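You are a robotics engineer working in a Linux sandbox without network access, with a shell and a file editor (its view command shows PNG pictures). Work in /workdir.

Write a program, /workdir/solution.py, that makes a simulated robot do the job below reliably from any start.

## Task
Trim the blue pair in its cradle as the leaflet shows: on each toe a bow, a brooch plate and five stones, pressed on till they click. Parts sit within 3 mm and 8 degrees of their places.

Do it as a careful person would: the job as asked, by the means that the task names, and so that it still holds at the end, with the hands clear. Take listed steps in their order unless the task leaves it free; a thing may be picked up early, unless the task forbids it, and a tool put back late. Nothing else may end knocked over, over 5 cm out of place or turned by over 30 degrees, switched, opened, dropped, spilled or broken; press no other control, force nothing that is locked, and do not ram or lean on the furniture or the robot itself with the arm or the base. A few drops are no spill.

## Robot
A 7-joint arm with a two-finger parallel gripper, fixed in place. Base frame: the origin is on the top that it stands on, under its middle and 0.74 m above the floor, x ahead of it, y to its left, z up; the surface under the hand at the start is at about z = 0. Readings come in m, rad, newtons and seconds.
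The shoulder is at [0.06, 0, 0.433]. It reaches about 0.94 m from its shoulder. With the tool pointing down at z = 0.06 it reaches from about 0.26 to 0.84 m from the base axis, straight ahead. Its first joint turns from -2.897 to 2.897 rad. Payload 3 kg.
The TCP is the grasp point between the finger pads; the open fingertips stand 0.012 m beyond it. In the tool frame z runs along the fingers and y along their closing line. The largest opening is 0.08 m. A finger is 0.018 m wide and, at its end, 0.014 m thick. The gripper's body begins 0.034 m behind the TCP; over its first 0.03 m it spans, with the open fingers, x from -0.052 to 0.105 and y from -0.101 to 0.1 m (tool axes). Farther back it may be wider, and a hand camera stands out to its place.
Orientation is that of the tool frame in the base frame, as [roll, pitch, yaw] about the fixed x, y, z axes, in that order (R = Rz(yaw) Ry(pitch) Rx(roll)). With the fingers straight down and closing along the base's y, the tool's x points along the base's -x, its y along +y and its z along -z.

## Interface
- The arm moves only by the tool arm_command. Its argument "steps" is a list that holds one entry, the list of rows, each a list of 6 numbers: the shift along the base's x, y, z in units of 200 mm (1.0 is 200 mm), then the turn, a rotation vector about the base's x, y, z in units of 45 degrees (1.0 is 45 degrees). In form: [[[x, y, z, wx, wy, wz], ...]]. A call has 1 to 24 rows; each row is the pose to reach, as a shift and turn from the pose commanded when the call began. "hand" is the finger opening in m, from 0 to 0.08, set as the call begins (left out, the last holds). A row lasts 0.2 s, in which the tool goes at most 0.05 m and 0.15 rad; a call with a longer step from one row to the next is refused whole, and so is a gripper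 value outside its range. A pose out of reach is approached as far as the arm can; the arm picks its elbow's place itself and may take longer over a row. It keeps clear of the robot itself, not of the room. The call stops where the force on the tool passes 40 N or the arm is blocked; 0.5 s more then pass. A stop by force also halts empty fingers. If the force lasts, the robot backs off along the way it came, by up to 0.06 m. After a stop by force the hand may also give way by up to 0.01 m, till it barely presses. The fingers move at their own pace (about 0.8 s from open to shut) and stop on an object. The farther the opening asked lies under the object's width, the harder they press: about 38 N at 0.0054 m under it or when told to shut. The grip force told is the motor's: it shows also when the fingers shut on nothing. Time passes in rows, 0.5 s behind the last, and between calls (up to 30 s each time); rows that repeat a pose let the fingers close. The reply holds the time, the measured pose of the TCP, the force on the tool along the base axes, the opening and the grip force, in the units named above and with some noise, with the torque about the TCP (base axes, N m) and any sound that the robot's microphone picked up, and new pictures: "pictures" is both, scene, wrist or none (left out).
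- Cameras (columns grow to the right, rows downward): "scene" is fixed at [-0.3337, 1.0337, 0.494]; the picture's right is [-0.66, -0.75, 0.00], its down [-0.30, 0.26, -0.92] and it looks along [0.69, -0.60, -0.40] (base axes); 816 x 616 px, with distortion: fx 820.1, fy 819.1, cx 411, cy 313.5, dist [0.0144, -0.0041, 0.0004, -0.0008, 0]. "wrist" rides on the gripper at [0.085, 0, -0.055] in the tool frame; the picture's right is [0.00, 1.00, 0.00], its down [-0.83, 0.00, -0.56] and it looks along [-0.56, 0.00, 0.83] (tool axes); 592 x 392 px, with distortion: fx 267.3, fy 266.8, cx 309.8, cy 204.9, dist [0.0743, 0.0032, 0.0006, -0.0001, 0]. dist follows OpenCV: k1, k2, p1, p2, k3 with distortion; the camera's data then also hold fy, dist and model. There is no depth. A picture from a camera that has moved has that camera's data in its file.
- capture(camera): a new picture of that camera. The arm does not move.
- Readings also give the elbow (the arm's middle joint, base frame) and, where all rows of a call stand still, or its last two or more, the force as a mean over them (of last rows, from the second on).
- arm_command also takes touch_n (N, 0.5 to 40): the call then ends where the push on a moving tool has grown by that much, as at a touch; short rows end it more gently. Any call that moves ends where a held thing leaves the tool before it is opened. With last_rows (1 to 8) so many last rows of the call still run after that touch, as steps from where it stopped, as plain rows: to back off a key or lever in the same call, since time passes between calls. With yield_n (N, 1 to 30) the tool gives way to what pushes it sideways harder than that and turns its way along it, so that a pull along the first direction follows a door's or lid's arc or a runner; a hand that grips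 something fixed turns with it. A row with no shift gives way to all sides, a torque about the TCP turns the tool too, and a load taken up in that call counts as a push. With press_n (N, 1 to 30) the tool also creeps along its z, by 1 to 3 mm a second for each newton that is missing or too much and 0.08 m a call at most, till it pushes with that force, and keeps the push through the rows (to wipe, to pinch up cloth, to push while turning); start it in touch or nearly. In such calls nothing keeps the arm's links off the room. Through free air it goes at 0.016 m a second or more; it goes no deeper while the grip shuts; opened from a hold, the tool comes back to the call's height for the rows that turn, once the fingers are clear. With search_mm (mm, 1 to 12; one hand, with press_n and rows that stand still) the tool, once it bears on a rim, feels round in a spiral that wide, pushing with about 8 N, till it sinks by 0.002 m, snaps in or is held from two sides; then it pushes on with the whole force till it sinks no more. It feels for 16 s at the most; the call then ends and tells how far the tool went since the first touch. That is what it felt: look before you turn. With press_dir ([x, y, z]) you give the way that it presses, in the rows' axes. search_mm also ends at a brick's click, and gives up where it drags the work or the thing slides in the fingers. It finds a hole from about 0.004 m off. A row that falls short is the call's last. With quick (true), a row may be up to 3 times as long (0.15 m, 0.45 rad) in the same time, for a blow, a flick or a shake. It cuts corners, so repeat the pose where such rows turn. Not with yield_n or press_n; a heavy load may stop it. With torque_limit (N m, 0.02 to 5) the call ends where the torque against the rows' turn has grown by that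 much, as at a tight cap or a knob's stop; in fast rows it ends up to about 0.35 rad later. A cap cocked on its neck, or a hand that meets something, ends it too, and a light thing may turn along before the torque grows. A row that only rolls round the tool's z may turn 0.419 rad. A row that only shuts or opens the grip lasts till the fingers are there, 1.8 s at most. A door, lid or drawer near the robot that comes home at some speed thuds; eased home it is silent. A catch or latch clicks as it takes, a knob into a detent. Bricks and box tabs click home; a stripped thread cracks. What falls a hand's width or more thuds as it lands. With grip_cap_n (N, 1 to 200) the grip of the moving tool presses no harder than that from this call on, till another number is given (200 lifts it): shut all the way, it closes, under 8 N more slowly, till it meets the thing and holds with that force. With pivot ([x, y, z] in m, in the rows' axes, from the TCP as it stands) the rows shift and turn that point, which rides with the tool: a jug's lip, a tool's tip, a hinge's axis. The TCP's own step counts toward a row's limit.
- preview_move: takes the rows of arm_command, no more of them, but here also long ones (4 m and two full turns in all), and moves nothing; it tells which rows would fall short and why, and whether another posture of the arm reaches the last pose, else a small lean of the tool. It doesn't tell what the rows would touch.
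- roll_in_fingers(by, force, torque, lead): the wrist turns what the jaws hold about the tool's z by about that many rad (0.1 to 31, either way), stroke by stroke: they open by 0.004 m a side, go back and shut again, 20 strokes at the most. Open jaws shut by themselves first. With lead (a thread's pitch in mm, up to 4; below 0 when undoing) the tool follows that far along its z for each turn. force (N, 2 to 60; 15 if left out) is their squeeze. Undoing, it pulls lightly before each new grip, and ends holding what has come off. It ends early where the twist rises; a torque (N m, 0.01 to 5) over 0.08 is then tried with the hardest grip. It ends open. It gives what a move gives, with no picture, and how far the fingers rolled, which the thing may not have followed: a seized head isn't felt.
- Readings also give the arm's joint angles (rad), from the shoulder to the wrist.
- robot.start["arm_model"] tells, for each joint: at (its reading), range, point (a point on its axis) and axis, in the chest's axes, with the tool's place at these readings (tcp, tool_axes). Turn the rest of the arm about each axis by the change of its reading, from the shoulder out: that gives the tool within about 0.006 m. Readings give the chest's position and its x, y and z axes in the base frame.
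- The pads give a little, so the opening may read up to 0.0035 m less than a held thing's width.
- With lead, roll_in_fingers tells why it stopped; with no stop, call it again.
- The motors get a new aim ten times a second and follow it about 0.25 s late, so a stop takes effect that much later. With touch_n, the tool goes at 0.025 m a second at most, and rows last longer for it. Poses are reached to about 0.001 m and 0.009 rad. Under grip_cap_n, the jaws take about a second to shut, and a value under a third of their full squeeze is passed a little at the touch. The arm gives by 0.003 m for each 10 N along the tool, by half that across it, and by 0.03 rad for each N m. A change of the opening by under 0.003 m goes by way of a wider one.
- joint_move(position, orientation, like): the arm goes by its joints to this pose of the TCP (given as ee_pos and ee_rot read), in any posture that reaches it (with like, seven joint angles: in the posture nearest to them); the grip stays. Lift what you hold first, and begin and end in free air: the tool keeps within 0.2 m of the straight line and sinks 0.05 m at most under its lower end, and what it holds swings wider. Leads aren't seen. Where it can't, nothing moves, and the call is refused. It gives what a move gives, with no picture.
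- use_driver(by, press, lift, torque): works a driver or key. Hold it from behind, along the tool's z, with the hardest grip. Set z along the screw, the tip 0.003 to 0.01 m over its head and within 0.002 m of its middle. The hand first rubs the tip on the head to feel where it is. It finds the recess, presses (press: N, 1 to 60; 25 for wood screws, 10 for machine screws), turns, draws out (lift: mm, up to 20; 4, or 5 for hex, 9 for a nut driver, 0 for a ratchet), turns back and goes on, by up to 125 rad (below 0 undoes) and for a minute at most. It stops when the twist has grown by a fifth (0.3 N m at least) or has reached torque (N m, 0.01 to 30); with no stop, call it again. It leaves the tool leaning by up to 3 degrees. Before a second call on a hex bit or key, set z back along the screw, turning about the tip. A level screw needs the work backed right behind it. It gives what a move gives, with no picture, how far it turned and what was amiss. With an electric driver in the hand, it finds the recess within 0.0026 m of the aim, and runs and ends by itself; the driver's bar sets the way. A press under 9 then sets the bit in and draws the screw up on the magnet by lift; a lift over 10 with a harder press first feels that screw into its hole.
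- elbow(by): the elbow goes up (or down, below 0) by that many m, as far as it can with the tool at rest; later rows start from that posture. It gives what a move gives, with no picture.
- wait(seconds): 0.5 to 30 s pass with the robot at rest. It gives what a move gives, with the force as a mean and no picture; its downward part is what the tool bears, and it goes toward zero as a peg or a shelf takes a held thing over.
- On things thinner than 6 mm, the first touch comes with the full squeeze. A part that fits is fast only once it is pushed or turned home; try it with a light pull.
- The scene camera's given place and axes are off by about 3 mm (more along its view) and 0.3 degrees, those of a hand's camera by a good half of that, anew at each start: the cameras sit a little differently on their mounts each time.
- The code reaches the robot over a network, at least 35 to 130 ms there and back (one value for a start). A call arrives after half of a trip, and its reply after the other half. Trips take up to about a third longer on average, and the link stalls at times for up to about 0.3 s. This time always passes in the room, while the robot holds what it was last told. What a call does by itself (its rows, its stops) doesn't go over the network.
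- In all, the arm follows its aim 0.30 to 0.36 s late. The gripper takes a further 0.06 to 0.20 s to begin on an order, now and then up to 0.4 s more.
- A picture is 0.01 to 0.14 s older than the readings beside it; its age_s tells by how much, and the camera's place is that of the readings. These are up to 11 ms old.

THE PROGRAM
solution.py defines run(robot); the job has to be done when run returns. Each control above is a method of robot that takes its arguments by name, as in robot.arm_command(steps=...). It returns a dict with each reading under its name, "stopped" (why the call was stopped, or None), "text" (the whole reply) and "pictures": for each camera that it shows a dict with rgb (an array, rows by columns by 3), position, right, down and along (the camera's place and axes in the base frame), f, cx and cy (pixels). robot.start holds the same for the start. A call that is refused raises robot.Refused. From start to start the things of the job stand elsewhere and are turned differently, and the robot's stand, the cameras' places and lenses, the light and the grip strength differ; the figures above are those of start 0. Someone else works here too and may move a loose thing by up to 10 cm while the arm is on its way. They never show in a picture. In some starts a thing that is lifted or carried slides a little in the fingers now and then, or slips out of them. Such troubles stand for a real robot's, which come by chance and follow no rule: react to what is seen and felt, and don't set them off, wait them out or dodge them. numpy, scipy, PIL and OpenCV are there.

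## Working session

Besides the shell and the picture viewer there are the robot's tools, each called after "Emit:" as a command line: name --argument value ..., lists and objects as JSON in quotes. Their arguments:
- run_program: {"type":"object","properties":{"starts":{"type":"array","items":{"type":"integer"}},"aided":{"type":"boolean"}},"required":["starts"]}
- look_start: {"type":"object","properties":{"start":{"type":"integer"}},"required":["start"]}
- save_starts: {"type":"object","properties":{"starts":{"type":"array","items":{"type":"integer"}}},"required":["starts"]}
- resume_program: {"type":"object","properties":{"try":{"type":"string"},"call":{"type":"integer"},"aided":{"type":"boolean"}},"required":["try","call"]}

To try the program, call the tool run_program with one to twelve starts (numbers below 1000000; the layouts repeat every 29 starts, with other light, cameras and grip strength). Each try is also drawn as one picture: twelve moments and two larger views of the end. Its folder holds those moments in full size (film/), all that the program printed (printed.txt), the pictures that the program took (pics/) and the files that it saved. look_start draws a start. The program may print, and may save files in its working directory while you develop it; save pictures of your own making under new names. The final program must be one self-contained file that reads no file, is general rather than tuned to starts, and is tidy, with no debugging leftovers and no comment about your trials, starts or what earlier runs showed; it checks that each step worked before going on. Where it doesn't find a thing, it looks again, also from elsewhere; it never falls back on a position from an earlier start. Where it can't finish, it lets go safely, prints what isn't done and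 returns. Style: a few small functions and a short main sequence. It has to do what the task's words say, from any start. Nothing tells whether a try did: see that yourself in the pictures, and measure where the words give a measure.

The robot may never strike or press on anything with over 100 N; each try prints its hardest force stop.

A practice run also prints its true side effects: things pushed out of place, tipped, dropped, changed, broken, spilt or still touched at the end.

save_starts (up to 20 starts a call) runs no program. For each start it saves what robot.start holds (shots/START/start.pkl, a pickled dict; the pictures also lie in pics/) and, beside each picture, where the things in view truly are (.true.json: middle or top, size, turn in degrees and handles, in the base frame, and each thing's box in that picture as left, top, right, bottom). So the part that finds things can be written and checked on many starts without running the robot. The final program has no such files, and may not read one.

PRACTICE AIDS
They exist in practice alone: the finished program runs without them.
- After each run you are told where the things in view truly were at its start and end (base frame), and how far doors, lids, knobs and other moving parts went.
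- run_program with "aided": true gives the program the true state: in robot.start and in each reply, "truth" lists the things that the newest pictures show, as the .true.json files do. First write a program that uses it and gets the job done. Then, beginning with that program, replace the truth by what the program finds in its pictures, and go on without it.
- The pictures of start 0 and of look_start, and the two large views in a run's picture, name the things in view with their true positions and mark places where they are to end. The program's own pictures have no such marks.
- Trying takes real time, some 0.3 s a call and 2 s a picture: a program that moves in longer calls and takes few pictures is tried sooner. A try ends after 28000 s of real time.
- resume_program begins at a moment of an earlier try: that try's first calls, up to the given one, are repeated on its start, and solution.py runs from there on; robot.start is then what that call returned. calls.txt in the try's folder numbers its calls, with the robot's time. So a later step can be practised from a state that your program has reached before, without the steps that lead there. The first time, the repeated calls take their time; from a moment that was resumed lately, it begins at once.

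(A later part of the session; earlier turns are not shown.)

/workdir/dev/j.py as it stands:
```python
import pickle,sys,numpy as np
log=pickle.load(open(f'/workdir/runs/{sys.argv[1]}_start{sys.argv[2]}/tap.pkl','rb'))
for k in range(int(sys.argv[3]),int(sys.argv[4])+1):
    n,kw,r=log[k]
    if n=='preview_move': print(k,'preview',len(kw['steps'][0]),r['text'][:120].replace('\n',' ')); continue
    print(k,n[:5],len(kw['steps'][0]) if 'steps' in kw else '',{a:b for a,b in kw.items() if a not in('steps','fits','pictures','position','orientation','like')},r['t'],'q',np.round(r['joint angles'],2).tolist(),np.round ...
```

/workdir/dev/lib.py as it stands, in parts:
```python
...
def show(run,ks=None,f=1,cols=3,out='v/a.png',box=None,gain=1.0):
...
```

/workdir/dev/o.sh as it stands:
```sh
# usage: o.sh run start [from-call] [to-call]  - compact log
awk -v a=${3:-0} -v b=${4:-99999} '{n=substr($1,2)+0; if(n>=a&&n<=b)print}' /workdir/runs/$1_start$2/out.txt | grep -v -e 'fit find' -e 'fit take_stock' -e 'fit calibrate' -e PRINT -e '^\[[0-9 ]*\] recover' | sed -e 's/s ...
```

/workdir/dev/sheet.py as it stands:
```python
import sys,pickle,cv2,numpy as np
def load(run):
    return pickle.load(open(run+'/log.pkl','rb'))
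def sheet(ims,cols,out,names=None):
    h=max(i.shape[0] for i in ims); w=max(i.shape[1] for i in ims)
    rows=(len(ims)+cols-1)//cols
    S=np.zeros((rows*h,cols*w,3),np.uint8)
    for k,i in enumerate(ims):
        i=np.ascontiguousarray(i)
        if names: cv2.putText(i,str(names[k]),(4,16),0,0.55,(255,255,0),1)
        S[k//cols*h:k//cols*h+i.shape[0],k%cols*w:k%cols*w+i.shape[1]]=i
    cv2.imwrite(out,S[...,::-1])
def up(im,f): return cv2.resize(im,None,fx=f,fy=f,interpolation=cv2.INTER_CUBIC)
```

```bash
cd /workdir; cat src/g_handle.py src/h_main.py; cat dev/log.py; cat dev/b.sh
```

```text
# ---------------------------------------------------------------- handling parts

LEANS = (0, 8, -8, 15, -15, 22, -22, 32, 45)


def grip_at(tips, lean):
    """The hand's pose with its fingertips at a pose, leaning about their closing line."""
    hand = pose(pitch=lean)
    contact, lowest = apply(hand, [(np.clip(lean / 4, -9, 9), 0, -TIP), (9 * np.sign(lean), 0, -TIP)])
    return tips @ pose(-contact[0], 0, -lowest[2]) @ hand


def seat_options(bench, kind, grip, site, width):
    """The ways to bring a part to its site with the hand at a given pose on the part."""
    hands = [site @ turn @ grip for turn in kind.turns]
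    options = [(0, hand, width + 5) for hand in hands if tilt(hand) < 35]
    return bench.ranked(options, least=0.3, ample=4)


def uprighting_lean(held):
    """The hand's lean in which what it holds stands most upright."""
    return min(range(-22, 46), key=lambda lean: tilt(pose(pitch=lean) @ held))


def pick_options(bench, part, site):
    """Grips on a part; those that cannot seat it, so that it must be set down first, cost more."""
    kind, place, options = part.kind, part.place, []
    upright, holds, turns = bool(tilt(place) < 20), list(kind.holds), kind.turns
    if kind in STONES:
        holds = holds * upright + [(1, pose(x, 0, 1.8), holds[0][2]) for x in (0, 3, -3)]
    if not upright:
        lowest = apply(place, skin(kind.solid, 3))[:, 2].min()
        place = pose(*part.middle[:2], lowest, np.degrees(np.arctan2(place[1, 2], place[0, 2])))
        turns = [pose(), pose(yaw=180)] if tilt(part.place) < 135 else turns
    for (cost, tips, width), lean in product(holds, LEANS[:1] if kind in SHOES else LEANS):
        grip = grip_at(tips, lean)
        seating = next(seat_options(bench, kind, grip, site, width), None) if upright else None
        for turn, (slack, haste) in product(turns, ((15, 0), (7, 2))):
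            hand = place @ turn @ grip
            onward = seating[0] if seating else 20
            if not upright:
                held = inv(hand) @ part.place
                onward = tilt(pose(pitch=uprighting_lean(held)) @ held) / 2
            options.append((cost + haste + abs(lean) / 5 + onward, hand, width + slack))
    return options


def let_go(bench):
    """Open the fingers, and leave what they held where it is."""
    arm = bench.arm
    arm.ease()
    arm.grip(min(80, arm.width + 10))
    arm.load.hand_to(None)
    arm.load = None


def see_load(arm, reach):
    """How the held part sits in the hand's frame by the latest picture."""
    part = arm.load
    seeming = part.place @ arm.load_bias
    grip = inv(seeming) @ arm.place
    pivot = pose(*grip[:3, 3], heading(grip))
    slack = (3, 1, 3) if part.kind in STONES else (3, 1, 3, 1, 4, 0.5)
    place, quality = fit(moved(part.kind.shape, inv(pivot)), seeming @ pivot,
                         [arm.view(blanked=False)], slack, reach)
    if quality < 0.3:
        raise Setback(f'the {part.kind.name} is not between the fingers as it should be')
    return inv(arm.place) @ place @ inv(pivot) @ inv(arm.load_bias)


def check_load(arm, reach):
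    """Follow the held part if it has slid since it was gripped; tells whether it has."""
    part = arm.load
    local = see_load(arm, reach)
    points = part.kind.shape[:, :3]
    slid = norm(apply(local, points) - apply(part.local, points), axis=1).mean()
    if slid > 0.7 + part.kind.radius / 80:
        part.local = local
    return part.local is local


def pick(bench, part, site):
    arm = bench.arm
    ranked = bench.ranked(pick_options(bench, part, site), least=0.3, ample=5, ignored=part)
    hand, opening = bench.choose(ranked, f'grip the {part.kind.name}')
    hover = raised(hand, 12 + 0.25 * part.kind.radius + 8 * (part.kind is GREEN_STONE))
    bench.go(hover, opening)
    arm.home_in(hover)
    if not arm.feel_to(hand, 4, stride=4):
        arm.ease()
        if arm.place[2, 3] > hand[2, 3] + 2:
            raise Setback(f'the fingers met something above the {part.kind.name}')
    arm.grip(0, picture=True)
    if not 4 < opening - arm.width < 19.5:
        arm.grip(opening)
        raise Setback(f'the fingers did not close on the {part.kind.name}')
    miss = inv(arm.place) @ hand
    part.local = pose(miss[0, 3], 0, miss[2, 3], pitch=angles(miss)[1]) @ inv(hand) @ part.place
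    part.parent, arm.load, arm.load_bias = arm, part, pose()
    if tilt(part.place) < 20:
        arm.load_bias = inv(part.local) @ see_load(arm, 4)
    arm.rise(25)


def set_down(bench):
    """Stand what the hand holds on a free spot of the mat, as upright as it can."""
    arm, part, mat = bench.arm, bench.arm.load, bench.loose(MAT)[0].place
    points, middle = bench.moving_points(), apply(inv(arm.place), part.middle)
    lean, options = uprighting_lean(part.local), []
    for yaw in range(0, 360, 30):
        hand = pose(yaw=yaw, pitch=lean)
        hand[:3, 3] = *-apply(hand, middle)[:2], MAT_TOP + 3 - apply(hand, points)[:, 2].min()
        reach = np.abs(apply(hand, np.vstack(arm.load_parts()))[:, :2]).max(0) + 25
        for spot in plan_grid(mat, (190, 486) - reach, 35).reshape(-1, 3):
            there = pose(*spot, heading(mat)) @ hand
            cost = abs(polar(there)[1] - 470) / 40 + apart(there, arm.place) / 200
            options.append((cost, there, arm.width + 10))
    hand, _ = bench.choose(bench.ranked(options, 1.5, 30, loaded=True), 'set a part down')
    bench.go(raised(hand, 12))
    arm.feel_to(raised(hand, -8), 2)
    let_go(bench)
    arm.rise(40)
    yaw = heading(part.place) if tilt(part.place) < 45 else 0
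    part.local = pose(*part.place[:2, 3], MAT_TOP, yaw)


def press_home(arm, kind, hand):
    """Go down onto post or pin, feel round for it if the part bears beside it, and push."""
    def proud():
        return arm.place[2, 3] - hand[2, 3]

    arm.clicked = False
    arm.feel_to(raised(hand, -6), 2.5)
    if proud() > 1.5 or kind in STONES:
        arm.press(5)
    if proud() > kind.travel - 2.5 and kind not in SHOES:
        arm.press(kind.push, search_mm=3)
    if kind in STONES and not arm.clicked:
        arm.press(kind.push)
    arm.ease()
    if proud() > 2.5 or (kind in STONES and not arm.clicked):
        raise Setback(f'the {kind.name} did not go home')


def seat(bench, host, slot):
    """Put the held part on its host and press it home."""
    arm, part, kind = bench.arm, bench.arm.load, bench.arm.load.kind

    def plan():
        ranked = seat_options(bench, kind, inv(part.local), host.place @ slot, arm.width)
        return bench.choose(ranked, f'seat the {kind.name}')[0]

    yaw, lean, _ = angles(plan())
    if kind in SHOES:
        view = bench.look(host.middle, 300, 25, yaw, sides=(230, -230))
    else:
        view = bench.look((host.place @ slot)[:3, 3], CLOSE, 18 - lean, yaw, lean)
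    check_load(arm, 6)
    check_host(bench, host, [view], unsure=2 * (kind in SHOES))
    for _ in range(3):
        hand = plan()
        bench.go(raised(hand, kind.travel + 6), picture=True)
        if not check_load(arm, 4):
            break
    arm.home_in(raised(hand, kind.travel + 6))
    press_home(arm, kind, hand)
    let_go(bench)
    part.parent = host
    part.local = min((slot @ turn for turn in kind.turns),
                     key=lambda local: norm(turn_between(host.place @ local, part.local)))


# ---------------------------------------------------------------- the job

@dataclass(eq=False)
class Step:
    name: str
    kind: Kind
    host: object = None     # the step whose part this one's goes on
    slot: np.ndarray = None
    part: Thing = None


def leaflet_steps(cradle):
    """Shoes, bows, brooch plates, pink stones, centre stones."""
    shoes = [Step(kind.name, kind, cradle, pose(-59.5, y, 18))
             for kind, y in zip(SHOES, (-57.5, 57.5))]
    bows = [Step(f'bow on the {shoe.name}', BOW, shoe, pose(z=45)) for shoe in shoes]
    plates = [Step(f'brooch plate on the {bow.host.name}', PLATE, bow, pose(z=6)) for bow in bows]
    stones = [Step(f'{kind.name} on the {plate.name}', kind, plate, pose(x, y, 3))
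              for kind, places in ((PINK_STONE, PINS), (GREEN_STONE, [(0, 0)]))
              for plate in plates for x, y in places]
    return shoes + bows + plates + stones


def fetch(bench, kind, site):
    """End with a part of a kind in a grip that can seat it."""
    arm = bench.arm
    for _ in range(4):
        if arm.load is None:
            pick(bench, locate(bench, kind), site)
        if next(seat_options(bench, kind, inv(arm.load.local), site, arm.width), None):
            return
        set_down(bench)
    raise Setback(f'the {kind.name} could not be gripped upright')


def verify(bench, part):
    """Look whether a part that was let go of sits in its place."""
    arm, kind = bench.arm, part.kind
    if kind in SHOES:
        arm.rise(90)
        views = shoe_views(bench, part.place)
        place, quality = fit_shoe(views, kind, part.place)
    else:
        arm.rise(50, picture=True)
        views = [arm.view()]
        place, quality = fit(kind.shape, part.place, views, (2, 2, 0, 5), 4)
    if kind in SHOES or (quality > 0.35 and apart(place, part.place) > 1.5):
        check_host(bench, part.parent, views)
    error = inv(part.place) @ place
    turned = 0 if kind in STONES else norm(turn_between(pose(), error))
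    most = (4.5, 2.3) if kind in SHOES else (2.8, 7)
    if quality < 0.35 or norm(error[:3, 3]) > most[0] or turned > most[1]:
        part.hand_to(None)
        raise Setback(f'the {kind.name} does not sit in its place')
    if kind not in STONES:
        part.seen_at(place)


def do_step(bench, step, attempt):
    if attempt and bench.arm.load and attempt % 2 == 0:
        set_down(bench)
    if attempt and not (bench.arm.load and step.kind in SHOES):
        survey(bench, closely=attempt % 3 == 0)
    host = step.host.part
    fetch(bench, step.kind, host.place @ step.slot)
    part = bench.arm.load
    seat(bench, host, step.slot)
    verify(bench, part)
    step.part = part


def recover(bench):
    arm = bench.arm
    arm.ease()
    if arm.load and arm.width < 4:
        bench.forget([arm.load])
        arm.load = None
    arm.follow(straight(arm.aim, raised(arm.aim, 25), 8))
    bench.withdraw()


def persist(bench, action, *arguments):
    """Try something until it works, with a fresh look round after each setback."""
    for attempt in range(6):
        try:
            if attempt:
                recover(bench)
            action(bench, *arguments, attempt)
            return True
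        except (Setback, bench.arm.robot.Refused) as setback:
            print(f'Setback: {setback}')
    return False


def run(robot):
    bench, cradle = Bench(robot), Step('cradle', CRADLE)
    steps = leaflet_steps(cradle)
    if persist(bench, explore):
        cradle.part = bench.loose(CRADLE)[0]
        for step in steps:
            if not persist(bench, do_step, step):
                break
    recover(bench)
    undone = [step.name for step in steps if step.part is None]
    print(f'Not done: {undone[0]} and the {len(undone) - 1} steps after it' if undone else 'Both shoes are trimmed.')


# ---- dev logging
import pickle as _pk, sys as _sys, time as _time, functools as _ft
_out = None; _tap = None
def _say(*a):
    _out.write(f"[{len(_tap.log)-1} {_tap.log[-1][2].get('t', 0):.0f}] " + ' '.join(str(x) for x in a) + '\n'); _out.flush()
def _six(p): return np.round(np.r_[p[:3, 3], angles(p)], 1).tolist()
class _Tap:
    def __init__(s, robot):
        s._r = robot; s.start = robot.start; s.Refused = robot.Refused; s.log = [('start', {}, s._slim(robot.start))]; s.n = 0
    @staticmethod
    def _slim(r):
        r = dict(r); P = r.get('pictures') or {}
        r['pictures'] = {k: dict(p, rgb=cv2.imencode('.png', p['rgb'])[1]) for k, p in P.items()}
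        if 'truth' in r: r['text'] = '\n'.join(l for l in r['text'].split('\n') if not l.startswith('truth'))
        return r
    def __getattr__(s, name):
        def call(**kw):
            r = getattr(s._r, name)(**kw); s.log.append((name, kw, s._slim(r)))
            if name == 'arm_command':
                x = [l[:110] for l in r['text'].split('\n') if l.startswith(('heard', 'the tool went', 'out of reach'))]
                if r['stopped'] or x or 'press_n' in kw: _say('    .', (r['stopped'] or '')[:70], x, 'z', round(1000 * r['ee_pos'][2], 1), 'F', r['wrist_force'], 'w', r['grip_width'])
            elif name == 'preview_move' and 'fall short' in r['text']: _say('    preview', r['text'][:100].replace('\n', ' '))
            elif name in ('joint_move', 'elbow'): _say('   ', name, s.log[-2][2].get('joint angles'), r['joint angles'])
            return r
        return call
def _trace(name, show):
    f = globals()[name]
    @_ft.wraps(f)
    def g(*a, **k):
        t = _time.process_time()
        try: r = f(*a, **k)
        except Setback as e:
            if not getattr(e, 'said', 0): _say('SETBACK in', name, e); e.said = 1
            raise
        m = show(r, *a, **k)
        if m is not None: _say(name, m, f'({_time.process_time()-t:.0f}s)' if _time.process_time() - t > 2 else '')
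        return r
    globals()[name] = g
def _things(b, *a): return '; '.join(f'{t.kind.name[:5]} {np.round(t.place[:3,3]).astype(int).tolist()} {heading(t.place):.0f} s{t.score:.2f}' for t in b.things[1:] if t.parent is None and t.score > 0.36)
_depth = [0]
_fit = fit
def fit(shape, place, views, slack, *a, **k):
    r = _fit(shape, place, views, slack, *a, **k); who = _sys._getframe(1).f_code.co_name
    _tap.log[-1][1].setdefault('fits', []).append((who, shape.astype(np.float32), place, r[0], r[1], views[-1].eye))
    if who not in ('sightings', 'examine_small'): _say('   fit', who, _six(inv(place) @ r[0]), f'q{r[1]:.2f}')
    return r
_trace('take_stock', lambda r, b, v: _things(b))
_trace('calibrate', lambda r, b: _six(b.arm.mount))
_trace('sightings', lambda r, *a: [(t.kind.name[:5], np.round(t.middle, 1).tolist(), round(tilt(t.place)), round(float(t.score), 2)) for t in r])
_trace('locate', lambda r, b, k: (k.name, _six(r.place)))
_trace('pick', lambda r, b, p, s: (_six(inv(p.local)), 'w', round(b.arm.width, 1), 'polar', np.round(b.arm.polar(b.arm.place)).tolist(), 'grip', b.arm.reply['grip_force']))
_trace('check_load', lambda r, a, reach: ('SLID', _six(inv(a.load.local))) if r else None)
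_trace('verify', lambda r, b, p: _six(p.local))
_trace('set_down', lambda r, b: _six(b.arm.place))
_trace('seat', lambda r, b, h, s: (_six(h.place @ s), 'hand', _six(b.arm.place), 'twist', round(b.arm.wrist)))
_trace('do_step', lambda r, b, s, a: 'DONE ' + s.name)
_trace('explore', lambda r, b, a: 'DONE'); _trace('recover', lambda r, b: ''); _trace('survey', lambda r, b, **k: None)
_run = run
def run(robot):
    global _out, _tap
    _out = open('out.txt', 'w'); _tap = _Tap(robot)
    globals()['print'] = lambda *a: _say('PRINT', *a) if str(a[0]).startswith('Setback') else _sys.stdout.write(' '.join(map(str, a)) + '\n')
    try: _run(_tap)
    finally:
        _pk.dump(_tap.log, open('tap.pkl', 'wb')); print('cpu', round(_time.process_time()), 'calls', len(_tap.log))
cd /workdir; cat src/[a-z]_*.py "$@" > solution.py; python3 -m py_compile solution.py && python3 -m pyflakes solution.py 2>/dev/null; rm -rf __pycache__
```

Emit:
run_program --starts '[29,30,33,36,34,35]' --aided true

```text
start 29: the program ran to its end; ended at 1185 s after 531 calls; force stops 0; side effects: none; picture: runs/017_start29/film.png
truly, at the start (base frame, m): shoe cradle middle [0.375, 0.32, 0.027], turned -90.0 degrees; blue left shoe middle [0.413, -0.08, 0.063], turned -99.0 degrees; blue right shoe middle [0.466, 0.128, 0.061], turned 78.0 degrees; white bow middle [0.23, 0.68, 0.024], turned -90.0 degrees; gold brooch plate middle [0.373, 0.68, 0.025], turned -90.0 degrees; white bow middle [0.298, 0.68, 0.024], turned -90.0 degrees; gold brooch plate middle [0.447, 0.68, 0.025], turned -90.0 degrees; pink stone middle [0.232, 0.753, 0.015], turned 139.0 degrees; pink stone middle [0.458, 0.474, 0.015], turned -8.0 degrees; pink stone middle [0.187, 0.569, 0.015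], turned 10.0 degrees; pink stone middle [0.243, 0.514, 0.015], turned 94.0 degrees; green centre stone middle [0.46, 0.565, 0.018], turned 128.0 degrees; pink stone middle [0.437, 0.614, 0.015], turned 60.0 degrees; pink stone middle [0.203, 0.762, 0.015], turned -1.0 degrees; pink stone middle [0.172, 0.701, 0.015], turned 135.0 degrees; pink stone middle [0.334, 0.464, 0.015], turned -113.0 degrees
truly, at the end (base frame, m): shoe cradle middle [0.374, 0.32, 0.027], turned -90.0 degrees; blue left shoe middle [0.37, 0.264, 0.081], turned 91.0 degrees; blue right shoe middle [0.373, 0.375, 0.081], turned 90.0 degrees; white bow middle [0.314, 0.263, 0.075], turned -87.0 degrees; gold brooch plate middle [0.314, 0.263, 0.082], turned -179.0 degrees; white bow middle [0.317, 0.375, 0.075], turned -89.0 degrees; gold brooch plate middle [0.317, 0.375, 0.082], turned 180.0 degrees; pink stone middle [0.305, 0.363, 0.087], turned -162.0 degrees; pink stone middle [0.303, 0.251, 0.087], turned 29.0 degrees; pink stone middle [0.302, 0.275, 0.087], turned 6.0 degrees; green centre stone middle [0.317, 0.375, 0.09], turned 127.0 degrees; pink stone middle [0.329, 0.387, 0.087], turned 16.0 degrees; pink stone middle [0.305, 0.387, 0.087], turned -31.0 degrees; pink stone middle [0.329, 0.363, 0.087], turned 107.0 degrees; pink stone middle [0.326, 0.275, 0.087], turned -152.0 degrees; green centre stone middle [0.314, 0.264, 0.09], turned -5.0 degrees
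Both shoes are trimmed.
cpu 413 calls 532

start 30: the program ran to its end; ended at 535 s after 216 calls; force stops 0; side effects: none; picture: runs/017_start30/film.png
truly, at the start (base frame, m): shoe cradle middle [0.341, 0.278, 0.027], turned 87.0 degrees; blue left shoe middle [0.362, -0.172, 0.063], turned -76.0 degrees; blue right shoe middle [0.524, 0.03, 0.06], turned -97.0 degrees; white bow middle [0.23, 0.58, 0.024], turned -90.0 degrees; gold brooch plate middle [0.373, 0.58, 0.025], turned -90.0 degrees; white bow middle [0.298, 0.58, 0.024], turned -90.0 degrees; gold brooch plate middle [0.447, 0.58, 0.025], turned -90.0 degrees; pink stone middle [0.472, 0.446, 0.015], turned -56.0 degrees; pink stone middle [0.438, 0.675, 0.015], turned 102.0 degrees; pink stone middle [0.267, 0.425, 0.015], turned -57.0 degrees; pink stone middle [0.193, 0.421, 0.015], turned -161.0 degrees; green centre stone middle [0.135, 0.415, 0.009], turned -86.0 degrees; pink stone middle [0.288, 0.661, 0.015], turned 36.0 degrees; pink stone middle [0.176, 0.31, 0.015], turned -101.0 degrees; pink stone middle [0.508, 0.429, 0.015], turned -76.0 degrees; pink stone middle [0.345, 0.654, 0.015], turned 118.0 degrees
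truly, at the end (base frame, m): shoe cradle middle [0.341, 0.278, 0.027], turned 87.0 degrees; blue left shoe middle [0.348, 0.335, 0.081], turned -94.0 degrees; blue right shoe middle [0.34, 0.222, 0.081], turned -93.0 degrees; white bow middle [0.404, 0.331, 0.075], turned -95.0 degrees; gold brooch plate middle [0.373, 0.58, 0.025], turned -90.0 degrees; white bow middle [0.418, 0.098, 0.012], turned -173.0 degrees; gold brooch plate middle [0.447, 0.58, 0.025], turned -90.0 degrees; pink stone middle [0.472, 0.446, 0.015], turned -56.0 degrees; pink stone middle [0.438, 0.675, 0.015], turned 102.0 degrees; pink stone middle [0.267, 0.425, 0.015], turned -57.0 degrees; pink stone middle [0.193, 0.421, 0.015], turned -161.0 degrees; green centre stone middle [0.135, 0.415, 0.009], turned -86.0 degrees; pink stone middle [0.288, 0.661, 0.015], turned 36.0 degrees; pink stone middle [0.176, 0.31, 0.015], turned -101.0 degrees; pink stone middle [0.508, 0.429, 0.015], turned -76.0 degrees; pink stone middle [0.345, 0.654, 0.015], turned 118.0 degrees
Not done: bow on the right shoe and the 12 steps after it
cpu 257 calls 217

start 33: the program ran to its end; ended at 1314 s after 556 calls; force stops 0; side effects: none; picture: runs/017_start33/film.png
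truly, at the start (base frame, m): shoe cradle middle [0.202, -0.372, 0.027], turned -82.0 degrees; blue left shoe middle [-0.115, -0.368, 0.063], turned 0.0 degrees; blue right shoe middle [0.0, -0.368, 0.063], turned 0.0 degrees; white bow middle [0.58, -0.23, 0.024], turned -180.0 degrees; gold brooch plate middle [0.58, -0.373, 0.025], turned 180.0 degrees; white bow middle [0.58, -0.298, 0.024], turned -180.0 degrees; gold brooch plate middle [0.58, -0.447, 0.025], turned 180.0 degrees; pink stone middle [0.642, -0.519, 0.015], turned 88.0 degrees; pink stone middle [0.507, -0.216, 0.015], turned 44.0 degrees; pink stone middle [0.664, -0.483, 0.015], turned -147.0 degrees; pink stone middle [0.398, -0.337, 0.015], turned 92.0 degrees; green centre stone middle [0.646, -0.264, 0.018], turned -25.0 degrees; pink stone middle [0.165, -0.206, 0.015], turned 84.0 degrees; pink stone middle [0.427, -0.335, 0.015], turned -31.0 degrees; pink stone middle [0.367, -0.464, 0.015], turned -62.0 degrees; pink stone middle [0.525, -0.174, 0.015], turned -151.0 degrees
truly, at the end (base frame, m): shoe cradle middle [0.202, -0.372, 0.027], turned -83.0 degrees; blue left shoe middle [0.206, -0.428, 0.081], turned 97.0 degrees; blue right shoe middle [0.193, -0.315, 0.081], turned 98.0 degrees; white bow middle [0.15, -0.435, 0.075], turned 95.0 degrees; gold brooch plate middle [0.149, -0.435, 0.082], turned -177.0 degrees; white bow middle [0.136, -0.323, 0.075], turned 99.0 degrees; gold brooch plate middle [0.137, -0.322, 0.082], turned -171.0 degrees; pink stone middle [0.127, -0.336, 0.087], turned 38.0 degrees; pink stone middle [0.138, -0.447, 0.087], turned 32.0 degrees; pink stone middle [0.123, -0.313, 0.087], turned -60.0 degrees; pink stone middle [0.161, -0.422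, 0.087], turned 175.0 degrees; green centre stone middle [0.137, -0.323, 0.09], turned -66.0 degrees; pink stone middle [0.147, -0.309, 0.087], turned 64.0 degrees; pink stone middle [0.137, -0.423, 0.087], turned -9.0 degrees; pink stone middle [0.151, -0.332, 0.087], turned -115.0 degrees; pink stone middle [0.162, -0.446, 0.087], turned 169.0 degrees
Both shoes are trimmed.
cpu 501 calls 557

start 36: the program ran to its end; ended at 367 s after 143 calls; force stops 0; side effects: blue shoe r is still touched; picture: runs/017_start36/film.png
truly, at the start (base frame, m): shoe cradle middle [0.375, 0.22, 0.027], turned -90.0 degrees; blue left shoe middle [0.368, -0.115, 0.063], turned 90.0 degrees; blue right shoe middle [0.368, 0.0, 0.063], turned 90.0 degrees; white bow middle [0.23, 0.58, 0.024], turned -90.0 degrees; gold brooch plate middle [0.373, 0.58, 0.025], turned -90.0 degrees; white bow middle [0.298, 0.58, 0.024], turned -90.0 degrees; gold brooch plate middle [0.447, 0.58, 0.025], turned -90.0 degrees; pink stone middle [0.244, 0.436, 0.015], turned 21.0 degrees; pink stone middle [0.186, 0.432, 0.015], turned -121.0 degrees; pink stone middle [0.468, 0.474, 0.015], turned 28.0 degrees; pink stone middle [0.43, 0.396, 0.015], turned 67.0 degrees; green centre stone middle [0.473, 0.408, 0.018], turned -95.0 degrees; pink stone middle [0.494, 0.366, 0.015], turned -116.0 degrees; pink stone middle [0.186, 0.27, 0.015], turned -10.0 degrees; pink stone middle [0.298, 0.366, 0.015], turned -128.0 degrees; pink stone middle [0.22, 0.658, 0.015], turned 112.0 degrees
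truly, at the end (base frame, m): shoe cradle middle [0.375, 0.22, 0.027], turned -90.0 degrees; blue left shoe middle [0.372, 0.164, 0.081], turned 90.0 degrees; blue right shoe middle [0.283, 0.37, 0.352], turned -162.0 degrees; white bow middle [0.23, 0.58, 0.024], turned -90.0 degrees; gold brooch plate middle [0.373, 0.58, 0.025], turned -90.0 degrees; white bow middle [0.298, 0.58, 0.024], turned -90.0 degrees; gold brooch plate middle [0.447, 0.58, 0.025], turned -90.0 degrees; pink stone middle [0.244, 0.436, 0.015], turned 21.0 degrees; pink stone middle [0.186, 0.432, 0.015], turned -121.0 degrees; pink stone middle [0.468, 0.474, 0.015], turned 28.0 degrees; pink stone middle [0.43, 0.396, 0.015], turned 67.0 degrees; green centre stone middle [0.473, 0.408, 0.018], turned -95.0 degrees; pink stone middle [0.494, 0.366, 0.015], turned -116.0 degrees; pink stone middle [0.186, 0.27, 0.015], turned -10.0 degrees; pink stone middle [0.298, 0.366, 0.015], turned -128.0 degrees; pink stone middle [0.22, 0.658, 0.015], turned 112.0 degrees
Not done: right shoe and the 14 steps after it
cpu 138 calls 144

start 34: the program ran to its end; ended at 437 s after 165 calls; force stops 0; side effects: blue shoe r is still touched; picture: runs/017_start34/film.png
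truly, at the start (base frame, m): shoe cradle middle [0.375, 0.27, 0.027], turned -90.0 degrees; blue left shoe middle [0.369, -0.065, 0.063], turned 90.0 degrees; blue right shoe middle [0.368, 0.05, 0.063], turned 90.0 degrees; white bow middle [0.23, 0.63, 0.024], turned -90.0 degrees; gold brooch plate middle [0.373, 0.63, 0.025], turned -90.0 degrees; white bow middle [0.298, 0.63, 0.024], turned -90.0 degrees; gold brooch plate middle [0.447, 0.63, 0.025], turned -90.0 degrees; pink stone middle [0.452, 0.448, 0.015], turned 97.0 degrees; pink stone middle [0.253, 0.447, 0.015], turned -151.0 degrees; pink stone middle [0.405, 0.439, 0.015], turned 178.0 degrees; pink stone middle [0.356, 0.716, 0.015], turned -53.0 degrees; green centre stone middle [0.175, 0.444, 0.018], turned -161.0 degrees; pink stone middle [0.5, 0.408, 0.015], turned 24.0 degrees; pink stone middle [0.444, 0.543, 0.015], turned -42.0 degrees; pink stone middle [0.304, 0.693, 0.015], turned -83.0 degrees; pink stone middle [0.172, 0.589, 0.015], turned 55.0 degrees
truly, at the end (base frame, m): shoe cradle middle [0.375, 0.27, 0.027], turned -90.0 degrees; blue left shoe middle [0.372, 0.214, 0.081], turned 90.0 degrees; blue right shoe middle [0.267, 0.38, 0.347], turned -160.0 degrees; white bow middle [0.23, 0.63, 0.024], turned -90.0 degrees; gold brooch plate middle [0.373, 0.63, 0.025], turned -90.0 degrees; white bow middle [0.298, 0.63, 0.024], turned -90.0 degrees; gold brooch plate middle [0.447, 0.63, 0.025], turned -90.0 degrees; pink stone middle [0.452, 0.448, 0.015], turned 97.0 degrees; pink stone middle [0.253, 0.447, 0.015], turned -151.0 degrees; pink stone middle [0.405, 0.439, 0.015], turned 178.0 degrees; pink stone middle [0.356, 0.716, 0.015], turned -53.0 degrees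; green centre stone middle [0.175, 0.444, 0.018], turned -161.0 degrees; pink stone middle [0.5, 0.408, 0.015], turned 24.0 degrees; pink stone middle [0.444, 0.543, 0.015], turned -42.0 degrees; pink stone middle [0.304, 0.693, 0.015], turned -83.0 degrees; pink stone middle [0.172, 0.589, 0.015], turned 55.0 degrees
Not done: right shoe and the 14 steps after it
cpu 178 calls 166

start 35: the program ran to its end; ended at 627 s after 248 calls; force stops 0; side effects: blue shoe r is still touched; picture: runs/017_start35/film.png
truly, at the start (base frame, m): shoe cradle middle [0.421, -0.11, 0.027], turned -135.0 degrees; blue left shoe middle [0.179, -0.342, 0.063], turned 45.0 degrees; blue right shoe middle [0.26, -0.261, 0.063], turned 45.0 degrees; white bow middle [0.573, 0.247, 0.024], turned -135.0 degrees; gold brooch plate middle [0.674, 0.146, 0.025], turned -135.0 degrees; white bow middle [0.621, 0.199, 0.024], turned -135.0 degrees; gold brooch plate middle [0.726, 0.094, 0.025], turned -135.0 degrees; pink stone middle [0.476, 0.032, 0.015], turned 60.0 degrees; pink stone middle [0.332, 0.1, 0.015], turned 174.0 degrees; pink stone middle [0.455, 0.064, 0.015], turned -52.0 degrees; pink stone middle [0.529, 0.182, 0.015], turned 130.0 degrees; green centre stone middle [0.457, 0.168, 0.018], turned -134.0 degrees; pink stone middle [0.808, 0.11, 0.015], turned -53.0 degrees; pink stone middle [0.588, -0.066, 0.015], turned 123.0 degrees; pink stone middle [0.378, 0.104, 0.015], turned 165.0 degrees; pink stone middle [0.427, 0.148, 0.015], turned 85.0 degrees
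truly, at the end (base frame, m): shoe cradle middle [0.421, -0.11, 0.027], turned -135.0 degrees; blue left shoe middle [0.379, -0.149, 0.081], turned 45.0 degrees; blue right shoe middle [0.486, 0.073, 0.351], turned 148.0 degrees; white bow middle [0.573, 0.247, 0.024], turned -135.0 degrees; gold brooch plate middle [0.674, 0.146, 0.025], turned -135.0 degrees; white bow middle [0.621, 0.199, 0.024], turned -135.0 degrees; gold brooch plate middle [0.726, 0.094, 0.025], turned -135.0 degrees; pink stone middle [0.476, 0.032, 0.015], turned 60.0 degrees; pink stone middle [0.332, 0.1, 0.015], turned 174.0 degrees; pink stone middle [0.455, 0.063, 0.015], turned -52.0 degrees; pink stone middle [0.529, 0.182, 0.015], turned 130.0 degrees; green centre stone middle [0.457, 0.168, 0.018], turned -134.0 degrees; pink stone middle [0.807, 0.11, 0.015], turned -53.0 degrees; pink stone middle [0.588, -0.066, 0.015], turned 123.0 degrees; pink stone middle [0.378, 0.104, 0.015], turned 165.0 degrees; pink stone middle [0.427, 0.148, 0.015], turned 85.0 degrees
Not done: right shoe and the 14 steps after it
cpu 206 calls 249
```

```bash
cd /workdir; W=170 sh dev/o.sh 017 36 | tail -70
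```

```text
[29 86]    fit fit_shoe [1.5,1.9,-0.2,-6.9,-4.4,-2.0] q0.65
[29 86]    fit fit_shoe [0.0,-0.1,-0.1,-0.0,-0.1,-0.1] q0.65
[29 86]    fit examine_shoe [0.1,0.4,0.0,0.1,0.0,0.0] q0.89
[29 86] locate ('left shoe',[311.6,-115.0,9.0,-0.1,0.0,0.0]) 
[34 95]    fit see_load [0.3,-0.2,-0.3,-0.3,1.4,-0.4] q0.81
[35 97] pick ([87.3,-3.3,32.3,0.8,0.2,0.0],'w',49.6,'polar',[-19.0,360.0,66.0,20.0,0.0,0.0],'grip',25.3) 
[38 106]    fit see_load [0.1,0.3,0.2,0.2,-0.1,-0.1] q0.81
[38 106]    fit check_host [0.7,-0.2,0.0,-0.0,0.0,0.0] q0.79
[40 110]    fit see_load [0.0,0.2,-0.2,0.1,0.1,-0.0] q0.81
[41 114]     . touch [] z 59.4 F [-0.8,0.2,-1.6] w 0.0496
[44 117] seat ([315.4,162.3,27.0,0.1,0.0,0.0],'hand',[402.7,160.2,59.2,0.7,0.2,-0.0],'twist',-85) (3s)
[50 124]    fit fit_shoe [-0.1,-1.5,1.0,-0.4,0.3,-0.4] q0.86
[50 124]    fit fit_shoe [-0.1,-0.0,0.0,0.0,0.1,-0.0] q0.86
[50 124]    fit check_host [-0.8,-0.0,0.0,-0.2,0.0,0.0] q0.63
[50 124] verify [-58.7,-56.1,19.0,-0.2,0.3,-0.4] 
[50 124] do_step DONE left shoe (4s)
[56 128]    fit fit_shoe [-2.8,-0.5,1.6,-0.7,1.3,1.4] q0.70
[56 128]    fit fit_shoe [-0.2,0.3,0.0,-0.1,0.3,0.4] q0.71
[56 128]    fit fit_shoe [-2.4,-1.7,1.8,0.4,0.6,-0.2] q0.92
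[56 128]    fit fit_shoe [-0.0,-0.0,0.1,0.0,0.0,-0.0] q0.92
[56 128]    fit examine_shoe [0.7,0.1,0.0,0.0,0.0,0.0] q0.92
[56 128] locate ('right shoe',[311.9,0.0,9.0,0.1,0.0,0.0]) 
[61 136]    fit see_load [-0.4,0.4,-0.3,-0.0,1.3,0.3] q0.87
[62 138] pick ([84.8,3.3,32.5,-0.8,-0.1,0.0],'w',49.8,'polar',[1.0,338.0,66.0,-1.0,-0.0,0.0],'grip',24.7) 
[64 146]    fit see_load [0.0,-0.0,0.3,-0.0,-0.1,0.1] q0.89
[64 146]    fit check_host [1.2,-1.9,0.0,-0.2,0.0,0.0] q0.22
[64 146] SETBACK in seat the cradle is not where it was
[68 155]     joint_move [0.096,-0.253,0.991,2.513,0.305,0.792,-1.004] [1.077,-0.143,0.003,2.522,0.003,0.761,-0.782]
[70 159]    fit see_load [-0.0,-0.0,0.2,-0.0,0.0,0.1] q0.87
[70 159]    fit check_host [1.8,-1.6,0.0,0.1,0.0,0.0] q0.17
[70 159] SETBACK in seat the cradle is not where it was
[74 167]     joint_move [1.016,-0.138,0.066,2.515,0.019,0.768,-0.792] [1.016,-0.138,0.066,2.515,0.021,0.766,-0.792]
[77 179]     . touch [] z 41.3 F [-0.1,0.6,-0.8] w 0.0498
[80 184] set_down [445.6,-39.9,81.9,90.1,-0.1,0.0] (4s)
[86 194] take_stock mat [343,215,0] 0 s1.00; leafl [543,438,0] 0 s1.00; cradl [374,220,9] -0 s1.00; right [446,-127,9] 90 s0.91; rack [336,578,9] 179 s0.60; bow [294,579,
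[90 230]    fit fit_shoe [-2.6,-0.2,0.4,0.5,0.7,1.1] q0.62
[90 230]    fit fit_shoe [-0.2,0.2,0.0,-0.0,0.3,0.2] q0.61
[90 230]    fit fit_shoe [-2.0,-0.8,0.4,1.3,-0.0,0.2] q0.88
[90 230]    fit fit_shoe [-0.1,-0.0,0.0,-0.0,0.1,-0.0] q0.87
[90 230]    fit examine_shoe [0.1,-0.1,0.0,-0.0,0.0,0.0] q0.85
[90 230] locate ('right shoe',[449.7,-126.1,9.0,90.9,0.0,0.0]) 
[95 239]    fit see_load [0.4,0.7,-0.1,0.3,1.2,0.2] q0.82
[96 241] pick ([86.7,3.3,31.7,-0.8,0.1,0.0],'w',49.7,'polar',[-6.0,387.0,66.0,96.0,0.0,0.0],'grip',24.4) 
[99 253]    fit see_load [-0.0,-0.2,-0.1,0.2,0.1,0.0] q0.89
[99 253]    fit check_host [0.7,-2.2,0.0,-0.5,0.0,0.0] q0.17
[99 253] SETBACK in seat the cradle is not where it was
[103 262]     joint_move [1.525,-0.161,-0.449,2.522,-0.094,0.766,-0.716] [1.084,-0.145,-0.003,2.522,0.003,0.763,-0.791]
[105 266]    fit see_load [-0.0,-0.3,0.0,0.2,0.0,-0.0] q0.87
[105 266]    fit check_host [1.5,-1.3,0.0,-0.0,0.0,0.0] q0.15
[105 266] SETBACK in seat the cradle is not where it was
[109 274]     joint_move [1.023,-0.147,0.058,2.524,0.021,0.764,-0.805] [1.023,-0.147,0.058,2.524,0.021,0.763,-0.803]
[112 286]     . touch [] z 40.4 F [1.3,0.1,-2.3] w 0.0497
[115 291] set_down [444.4,-38.3,81.8,90.2,0.0,-0.1] (4s)
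[121 300] take_stock mat [344,214,0] 0 s1.00; leafl [544,438,0] 0 s1.00; cradl [374,220,9] -0 s1.00; right [449,-128,9] 91 s0.91; rack [337,577,9] 179 s0.60; bow [295,578
[125 327]    fit fit_shoe [-2.1,2.5,1.4,-0.3,1.0,1.6] q0.67
[125 327]    fit fit_shoe [-0.2,0.2,0.1,-0.0,0.2,0.2] q0.67
[125 327]    fit fit_shoe [-1.7,-1.2,1.4,0.4,0.4,0.5] q0.88
[125 327]    fit fit_shoe [-0.0,0.0,0.0,0.0,0.0,0.0] q0.88
[125 327]    fit examine_shoe [0.5,-0.3,0.0,-0.1,0.0,0.0] q0.85
[125 327] locate ('right shoe',[450.7,-125.8,9.0,91.6,0.0,0.0]) 
[129 335]    fit see_load [0.1,0.6,-0.4,0.3,1.4,-0.3] q0.77
[130 336] pick ([86.9,3.3,32.5,-0.8,-0.0,0.0],'w',49.7,'polar',[-6.0,387.0,67.0,96.0,0.0,0.0],'grip',25.0) 
[133 347]    fit see_load [-0.1,-0.5,-0.6,-0.3,0.8,-1.4] q0.75
[133 347]    fit check_host [1.9,-1.7,0.0,-0.1,0.0,0.0] q0.20
[133 347] SETBACK in seat the cradle is not where it was
[137 355]     joint_move [1.518,-0.161,-0.436,2.525,-0.103,0.761,-0.695] [1.094,-0.145,-0.009,2.525,-0.007,0.757,-0.764]
[139 360]    fit see_load [-0.1,-0.5,-0.5,-0.3,0.7,-1.4] q0.80
[139 360]    fit check_host [1.4,-1.9,0.0,-0.1,0.0,0.0] q0.20
[139 360] SETBACK in seat the cradle is not where it was
[143 367]     joint_move [1.03,-0.141,0.051,2.517,0.014,0.768,-0.787] [1.03,-0.141,0.051,2.517,0.014,0.768,-0.787]
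```

View /workdir/runs/017_start29/film.png

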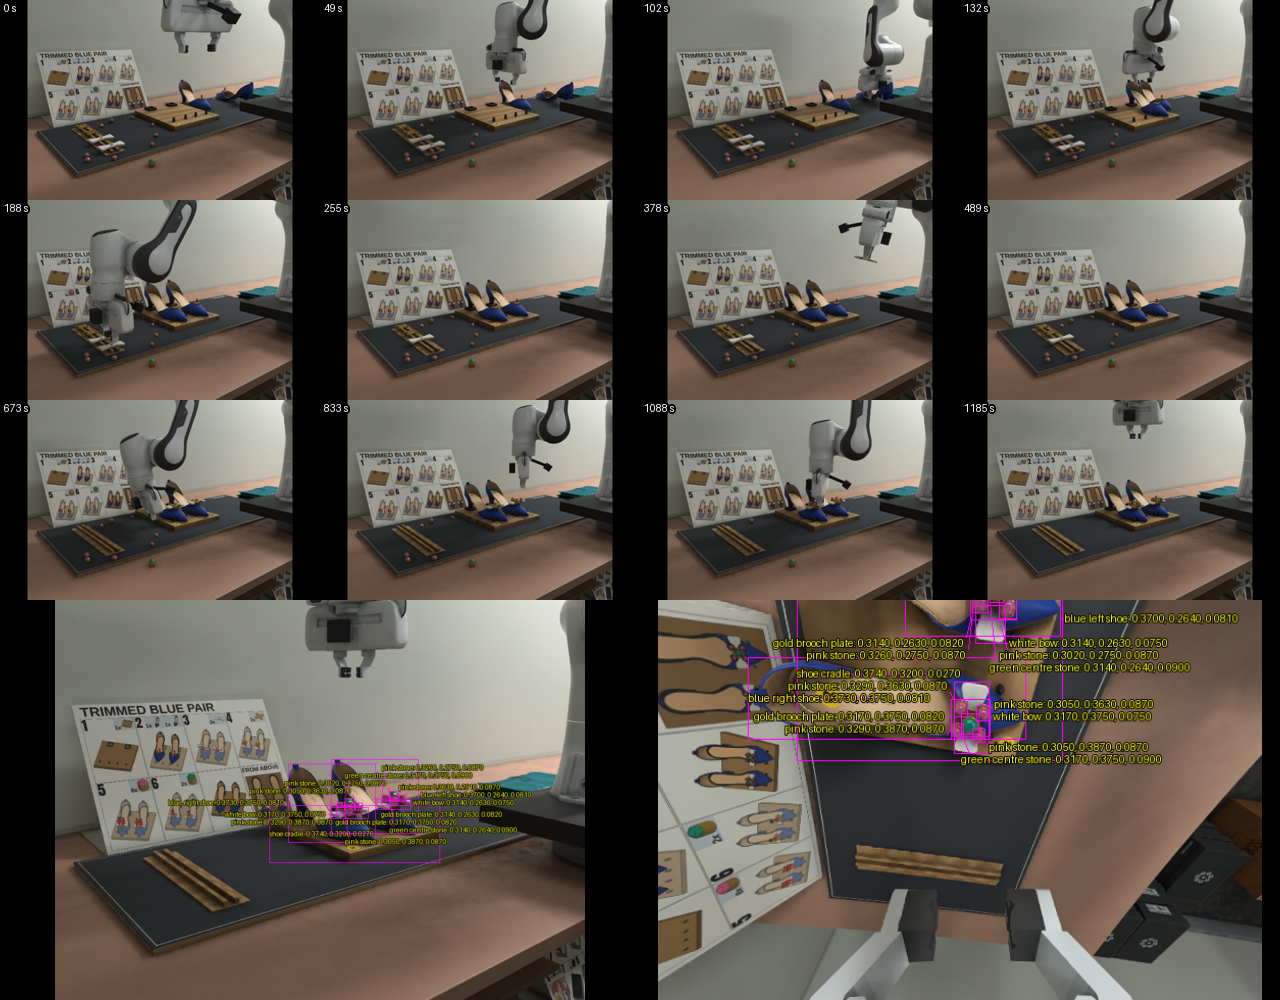

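```bash
cd /workdir; cat dev/lib.py | sed -n 1,62p; python3 dev/j.py 017 36 62 64 | cut -c1-200
```

```text
import sys,glob,pickle,json,time
sys.path.insert(0,'/workdir/dev')
from sheet import sheet,up,load
exec(''.join(open(f).read() for f in sorted(glob.glob('/workdir/src/[a-z]_*.py'))))
np.set_printoptions(precision=1,suppress=True,linewidth=200)
def six(p): return np.r_[p[:3,3],angles(p)]
def draw(view,items,f=1,gain=1.0):
    im=np.ascontiguousarray(np.clip(up(view.rgb,f)*gain,0,255).astype(np.uint8))
    for shape,place in items:
        eye = apply(inv(place), view.eye[:3, 3])
        points = silhouette(shape, eye)
        for u in (view.project(apply(place,points))+0.5)*f-0.5:
            if abs(u).max()<5000: cv2.circle(im,(int(u[0]*16),int(u[1]*16)),16,(0,255,255),-1,cv2.LINE_AA,4)
    return im
def table_frame(i):
    T=json.load(open(f'/workdir/shots/{i%29}/pics/000_scene.true.json'))['things']
    b=[1000*np.array(t['centre']) for t in T if 'bow' in t['name']]; p=[1000*np.array(t['centre']) for t in T if 'plate' in t['name']]
    u=p[1]-b[0]; a=45*round(np.degrees(np.arctan2(u[1],u[0]))/45); F=pose(yaw=a)
    o=inv(F)@np.r_[b[0],1]; return F@pose(0,50*round((o[1]-580)/50)),T
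class Rec:
    def __init__(s,run):
        s.log=pickle.load(open(f'/workdir/runs/{run}/tap.pkl','rb')); s.start=s.full(s.log[0][2]); s.arm=Arm(s); s.truth=s.start.get('truth')
    def full(s,r):
        r=dict(r); r['pictures']={k:dict(p,rgb=cv2.imdecode(p['rgb'],1)) for k,p in r['pictures'].items()}; return r
    def view(s,k):
        r=s.full(s.log[k][2]); s.arm.note(r); v=View(r['pictures']['wrist'],s.arm.place@s.arm.mount); v.hand=s.arm.place; v.k=k; v.kw=s.log[k][1]; return v
    def tagged(s,t): return [s.view(k) for k,l in enumerate(s.log) if l[1].get('tag')==t]
    def shots(s): return [k for k,l in enumerate(s.log) if k and 'wrist' in l[2]['pictures']]
R10=['010_start%d'%i for i in (30,32,42,44,54,57,55,37)]
def truths(T):
    out=[]
    for t in T:
        c = 1000*np.array(t['centre']); z = 1000*t['foot_top_z'][0]
        if 'cradle' in t['name']: out.append(Thing(CRADLE, pose(c[0], c[1], 9, t['yaw']+90)))
        elif 'shoe' in t['name']: out.append(Thing(LEFT_SHOE if 'left' in t['name'] else RIGHT_SHOE, pose(c[0], c[1], z, t['yaw']-90) @ pose(-56)))
        elif 'bow' in t['name']: out.append(Thing(BOW, pose(c[0], c[1], z, t['yaw']+90)))
        elif 'plate' in t['name']: out.append(Thing(PLATE, pose(c[0], c[1], z, t['yaw'])))
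        else: out.append(Thing(PINK_STONE if 'pink' in t['name'] else GREEN_STONE, pose(c[0], c[1], z)))
    return out
def err(kind,P,TT):
    t=min((t for t in TT if t.kind is kind),key=lambda t:apart(t.place,P)); e=six(inv(t.place)@P); e[3]=wrapped(e[3],-kind.symmetry/2)%kind.symmetry if 0 else (e[3]+kind.symmetry/2)%kind.symmetry-kind.symmetry/2; return e
def calib(r,verbose=False):
    TT=truths(r.truth); c=[t for t in TT if t.kind is CRADLE][0]
    vs=r.tagged('cradle'); m0=r.arm.mount
    P,q=fit(CRADLE.shape,c.place@pose(2,-2,0,0.5),vs,(5,5,1,2),6,mount_slack=(3,3,3,0.3,0.3,0.3))
    P,q=fit(CRADLE.shape,P,vs,(5,5,1,2),2,mount_slack=(3,3,3,0.3,0.3,0.3))
    r.arm.mount=inv(vs[-1].hand)@vs[-1].eye
    if verbose: print('calib',six(inv(m0)@r.arm.mount).round(2).tolist(),'cradle err',err(CRADLE,P,TT).round(2).tolist(),round(q,2))
    return TT
def crop(v,items,at,half=45,f=4,gain=1.3):
    im=draw(v,items,f,gain); u=(v.project(np.asarray(at)[None])[0]*f).astype(int)
    im=cv2.copyMakeBorder(im,*(half*f,)*4,cv2.BORDER_CONSTANT); u=np.clip(u,0,np.array(v.rgb.shape[1::-1])*f-1)
    return im[u[1]:u[1]+2*half*f,u[0]:u[0]+2*half*f]
def show(run,ks=None,f=1,cols=3,out='v/a.png',box=None,gain=1.0):
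    r=Rec(run); ims=[]; names=[]
    for k in (ks if ks is not None else r.shots()):
        v=r.view(k); fits=r.log[k][1].get('fits',[])
        if fits: v.eye=fits[-1][5]
        im=draw(v,[(x[1].astype(float),x[3]) for x in fits if x[4]>0.55 or x[0]!='sightings'],f,gain)
        if box: im=im[int(box[1]*f):int(box[3]*f),int(box[0]*f):int(box[2]*f)]
        ims.append(im); names.append(k)
    sheet(ims,cols,out,names)
62 arm_c 5 {} 138.1 q [-0.44, 0.57, 0.17, 2.58, -1.57, 0.09, 1.29] [397.5, 3.3, 66.0] F [-0.7, -0.2, -1.2] w 0.0498  
63 preview 21 every row is in reach
64 arm_c 23 {} 145.7 q [-0.85, -0.39, 1.94, 2.33, 0.55, 0.74, 0.7] [299.3, 449.5, 271.0] F [-0.1, -0.2, -2.1] w 0.0498  
```

```bash
cd /workdir; python3 -c "
import sys; sys.path.insert(0,'dev')
from lib import *
show('017_start36',[38,64,70,99],f=1.3,cols=2,gain=1.3)
"; for s in 34 35 30; do echo == $s; W=150 sh dev/o.sh 017 $s | grep -E 'SETBACK|DONE|SLID' | head -24; done
```

```text
== 34
[22 62] explore DONE (54s)
[51 130] do_step DONE left shoe (4s)
[67 155] SETBACK in seat the cradle is not where it was
[73 169] SETBACK in seat the cradle is not where it was
[103 263] SETBACK in seat the cradle is not where it was
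[109 276] SETBACK in seat the cradle is not where it was
[138 359] SETBACK in seat the arm was stopped: stopped in row 9: the held thing left the tool; the commanded pose is now the measured one
[161 429] SETBACK in seat the cradle is not where it was
== 35
[24 64] explore DONE (54s)
[45 124] SETBACK in seat the left shoe did not go home
[51 136] check_load ('SLID',[85.9,-3.7,31.1,0.4,-2.4,-0.2]) 
[57 147] SETBACK in seat the left shoe did not go home
[94 256] SETBACK in seat the left shoe did not go home
[107 280] SETBACK in seat the left shoe did not go home
[151 391] do_step DONE left shoe (38s)
[163 414] SETBACK in seat the cradle is not where it was
[169 426] SETBACK in seat the cradle is not where it was
[201 506] SETBACK in seat the cradle is not where it was
[207 519] SETBACK in seat the cradle is not where it was
[238 606] SETBACK in seat the cradle is not where it was
[244 620] SETBACK in seat the cradle is not where it was
== 30
[22 61] explore DONE (51s)
[47 135] SETBACK in seat the left shoe did not go home
[56 152] check_load ('SLID',[86.6,-3.8,33.0,0.2,-2.6,-1.9]) 
[68 167] do_step DONE left shoe 
[98 211] do_step DONE right shoe (7s)
[114 250] do_step DONE bow on the left shoe (7s)
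[123 272] check_load ('SLID',[-0.2,-0.1,12.4,-90.6,3.3,-0.1]) 
[123 272] SETBACK in seat the hand finds no room to seat the bow
[151 345] SETBACK in seat the arm was stopped: stopped in row 7: the held thing left the tool; the commanded pose is now the measured one
[163 384] SETBACK in locate no bow was found
[188 458] SETBACK in pick the hand finds no room to grip the bow
[200 494] SETBACK in pick the hand finds no room to grip the bow
[212 528] SETBACK in pick the hand finds no room to grip the bow
```

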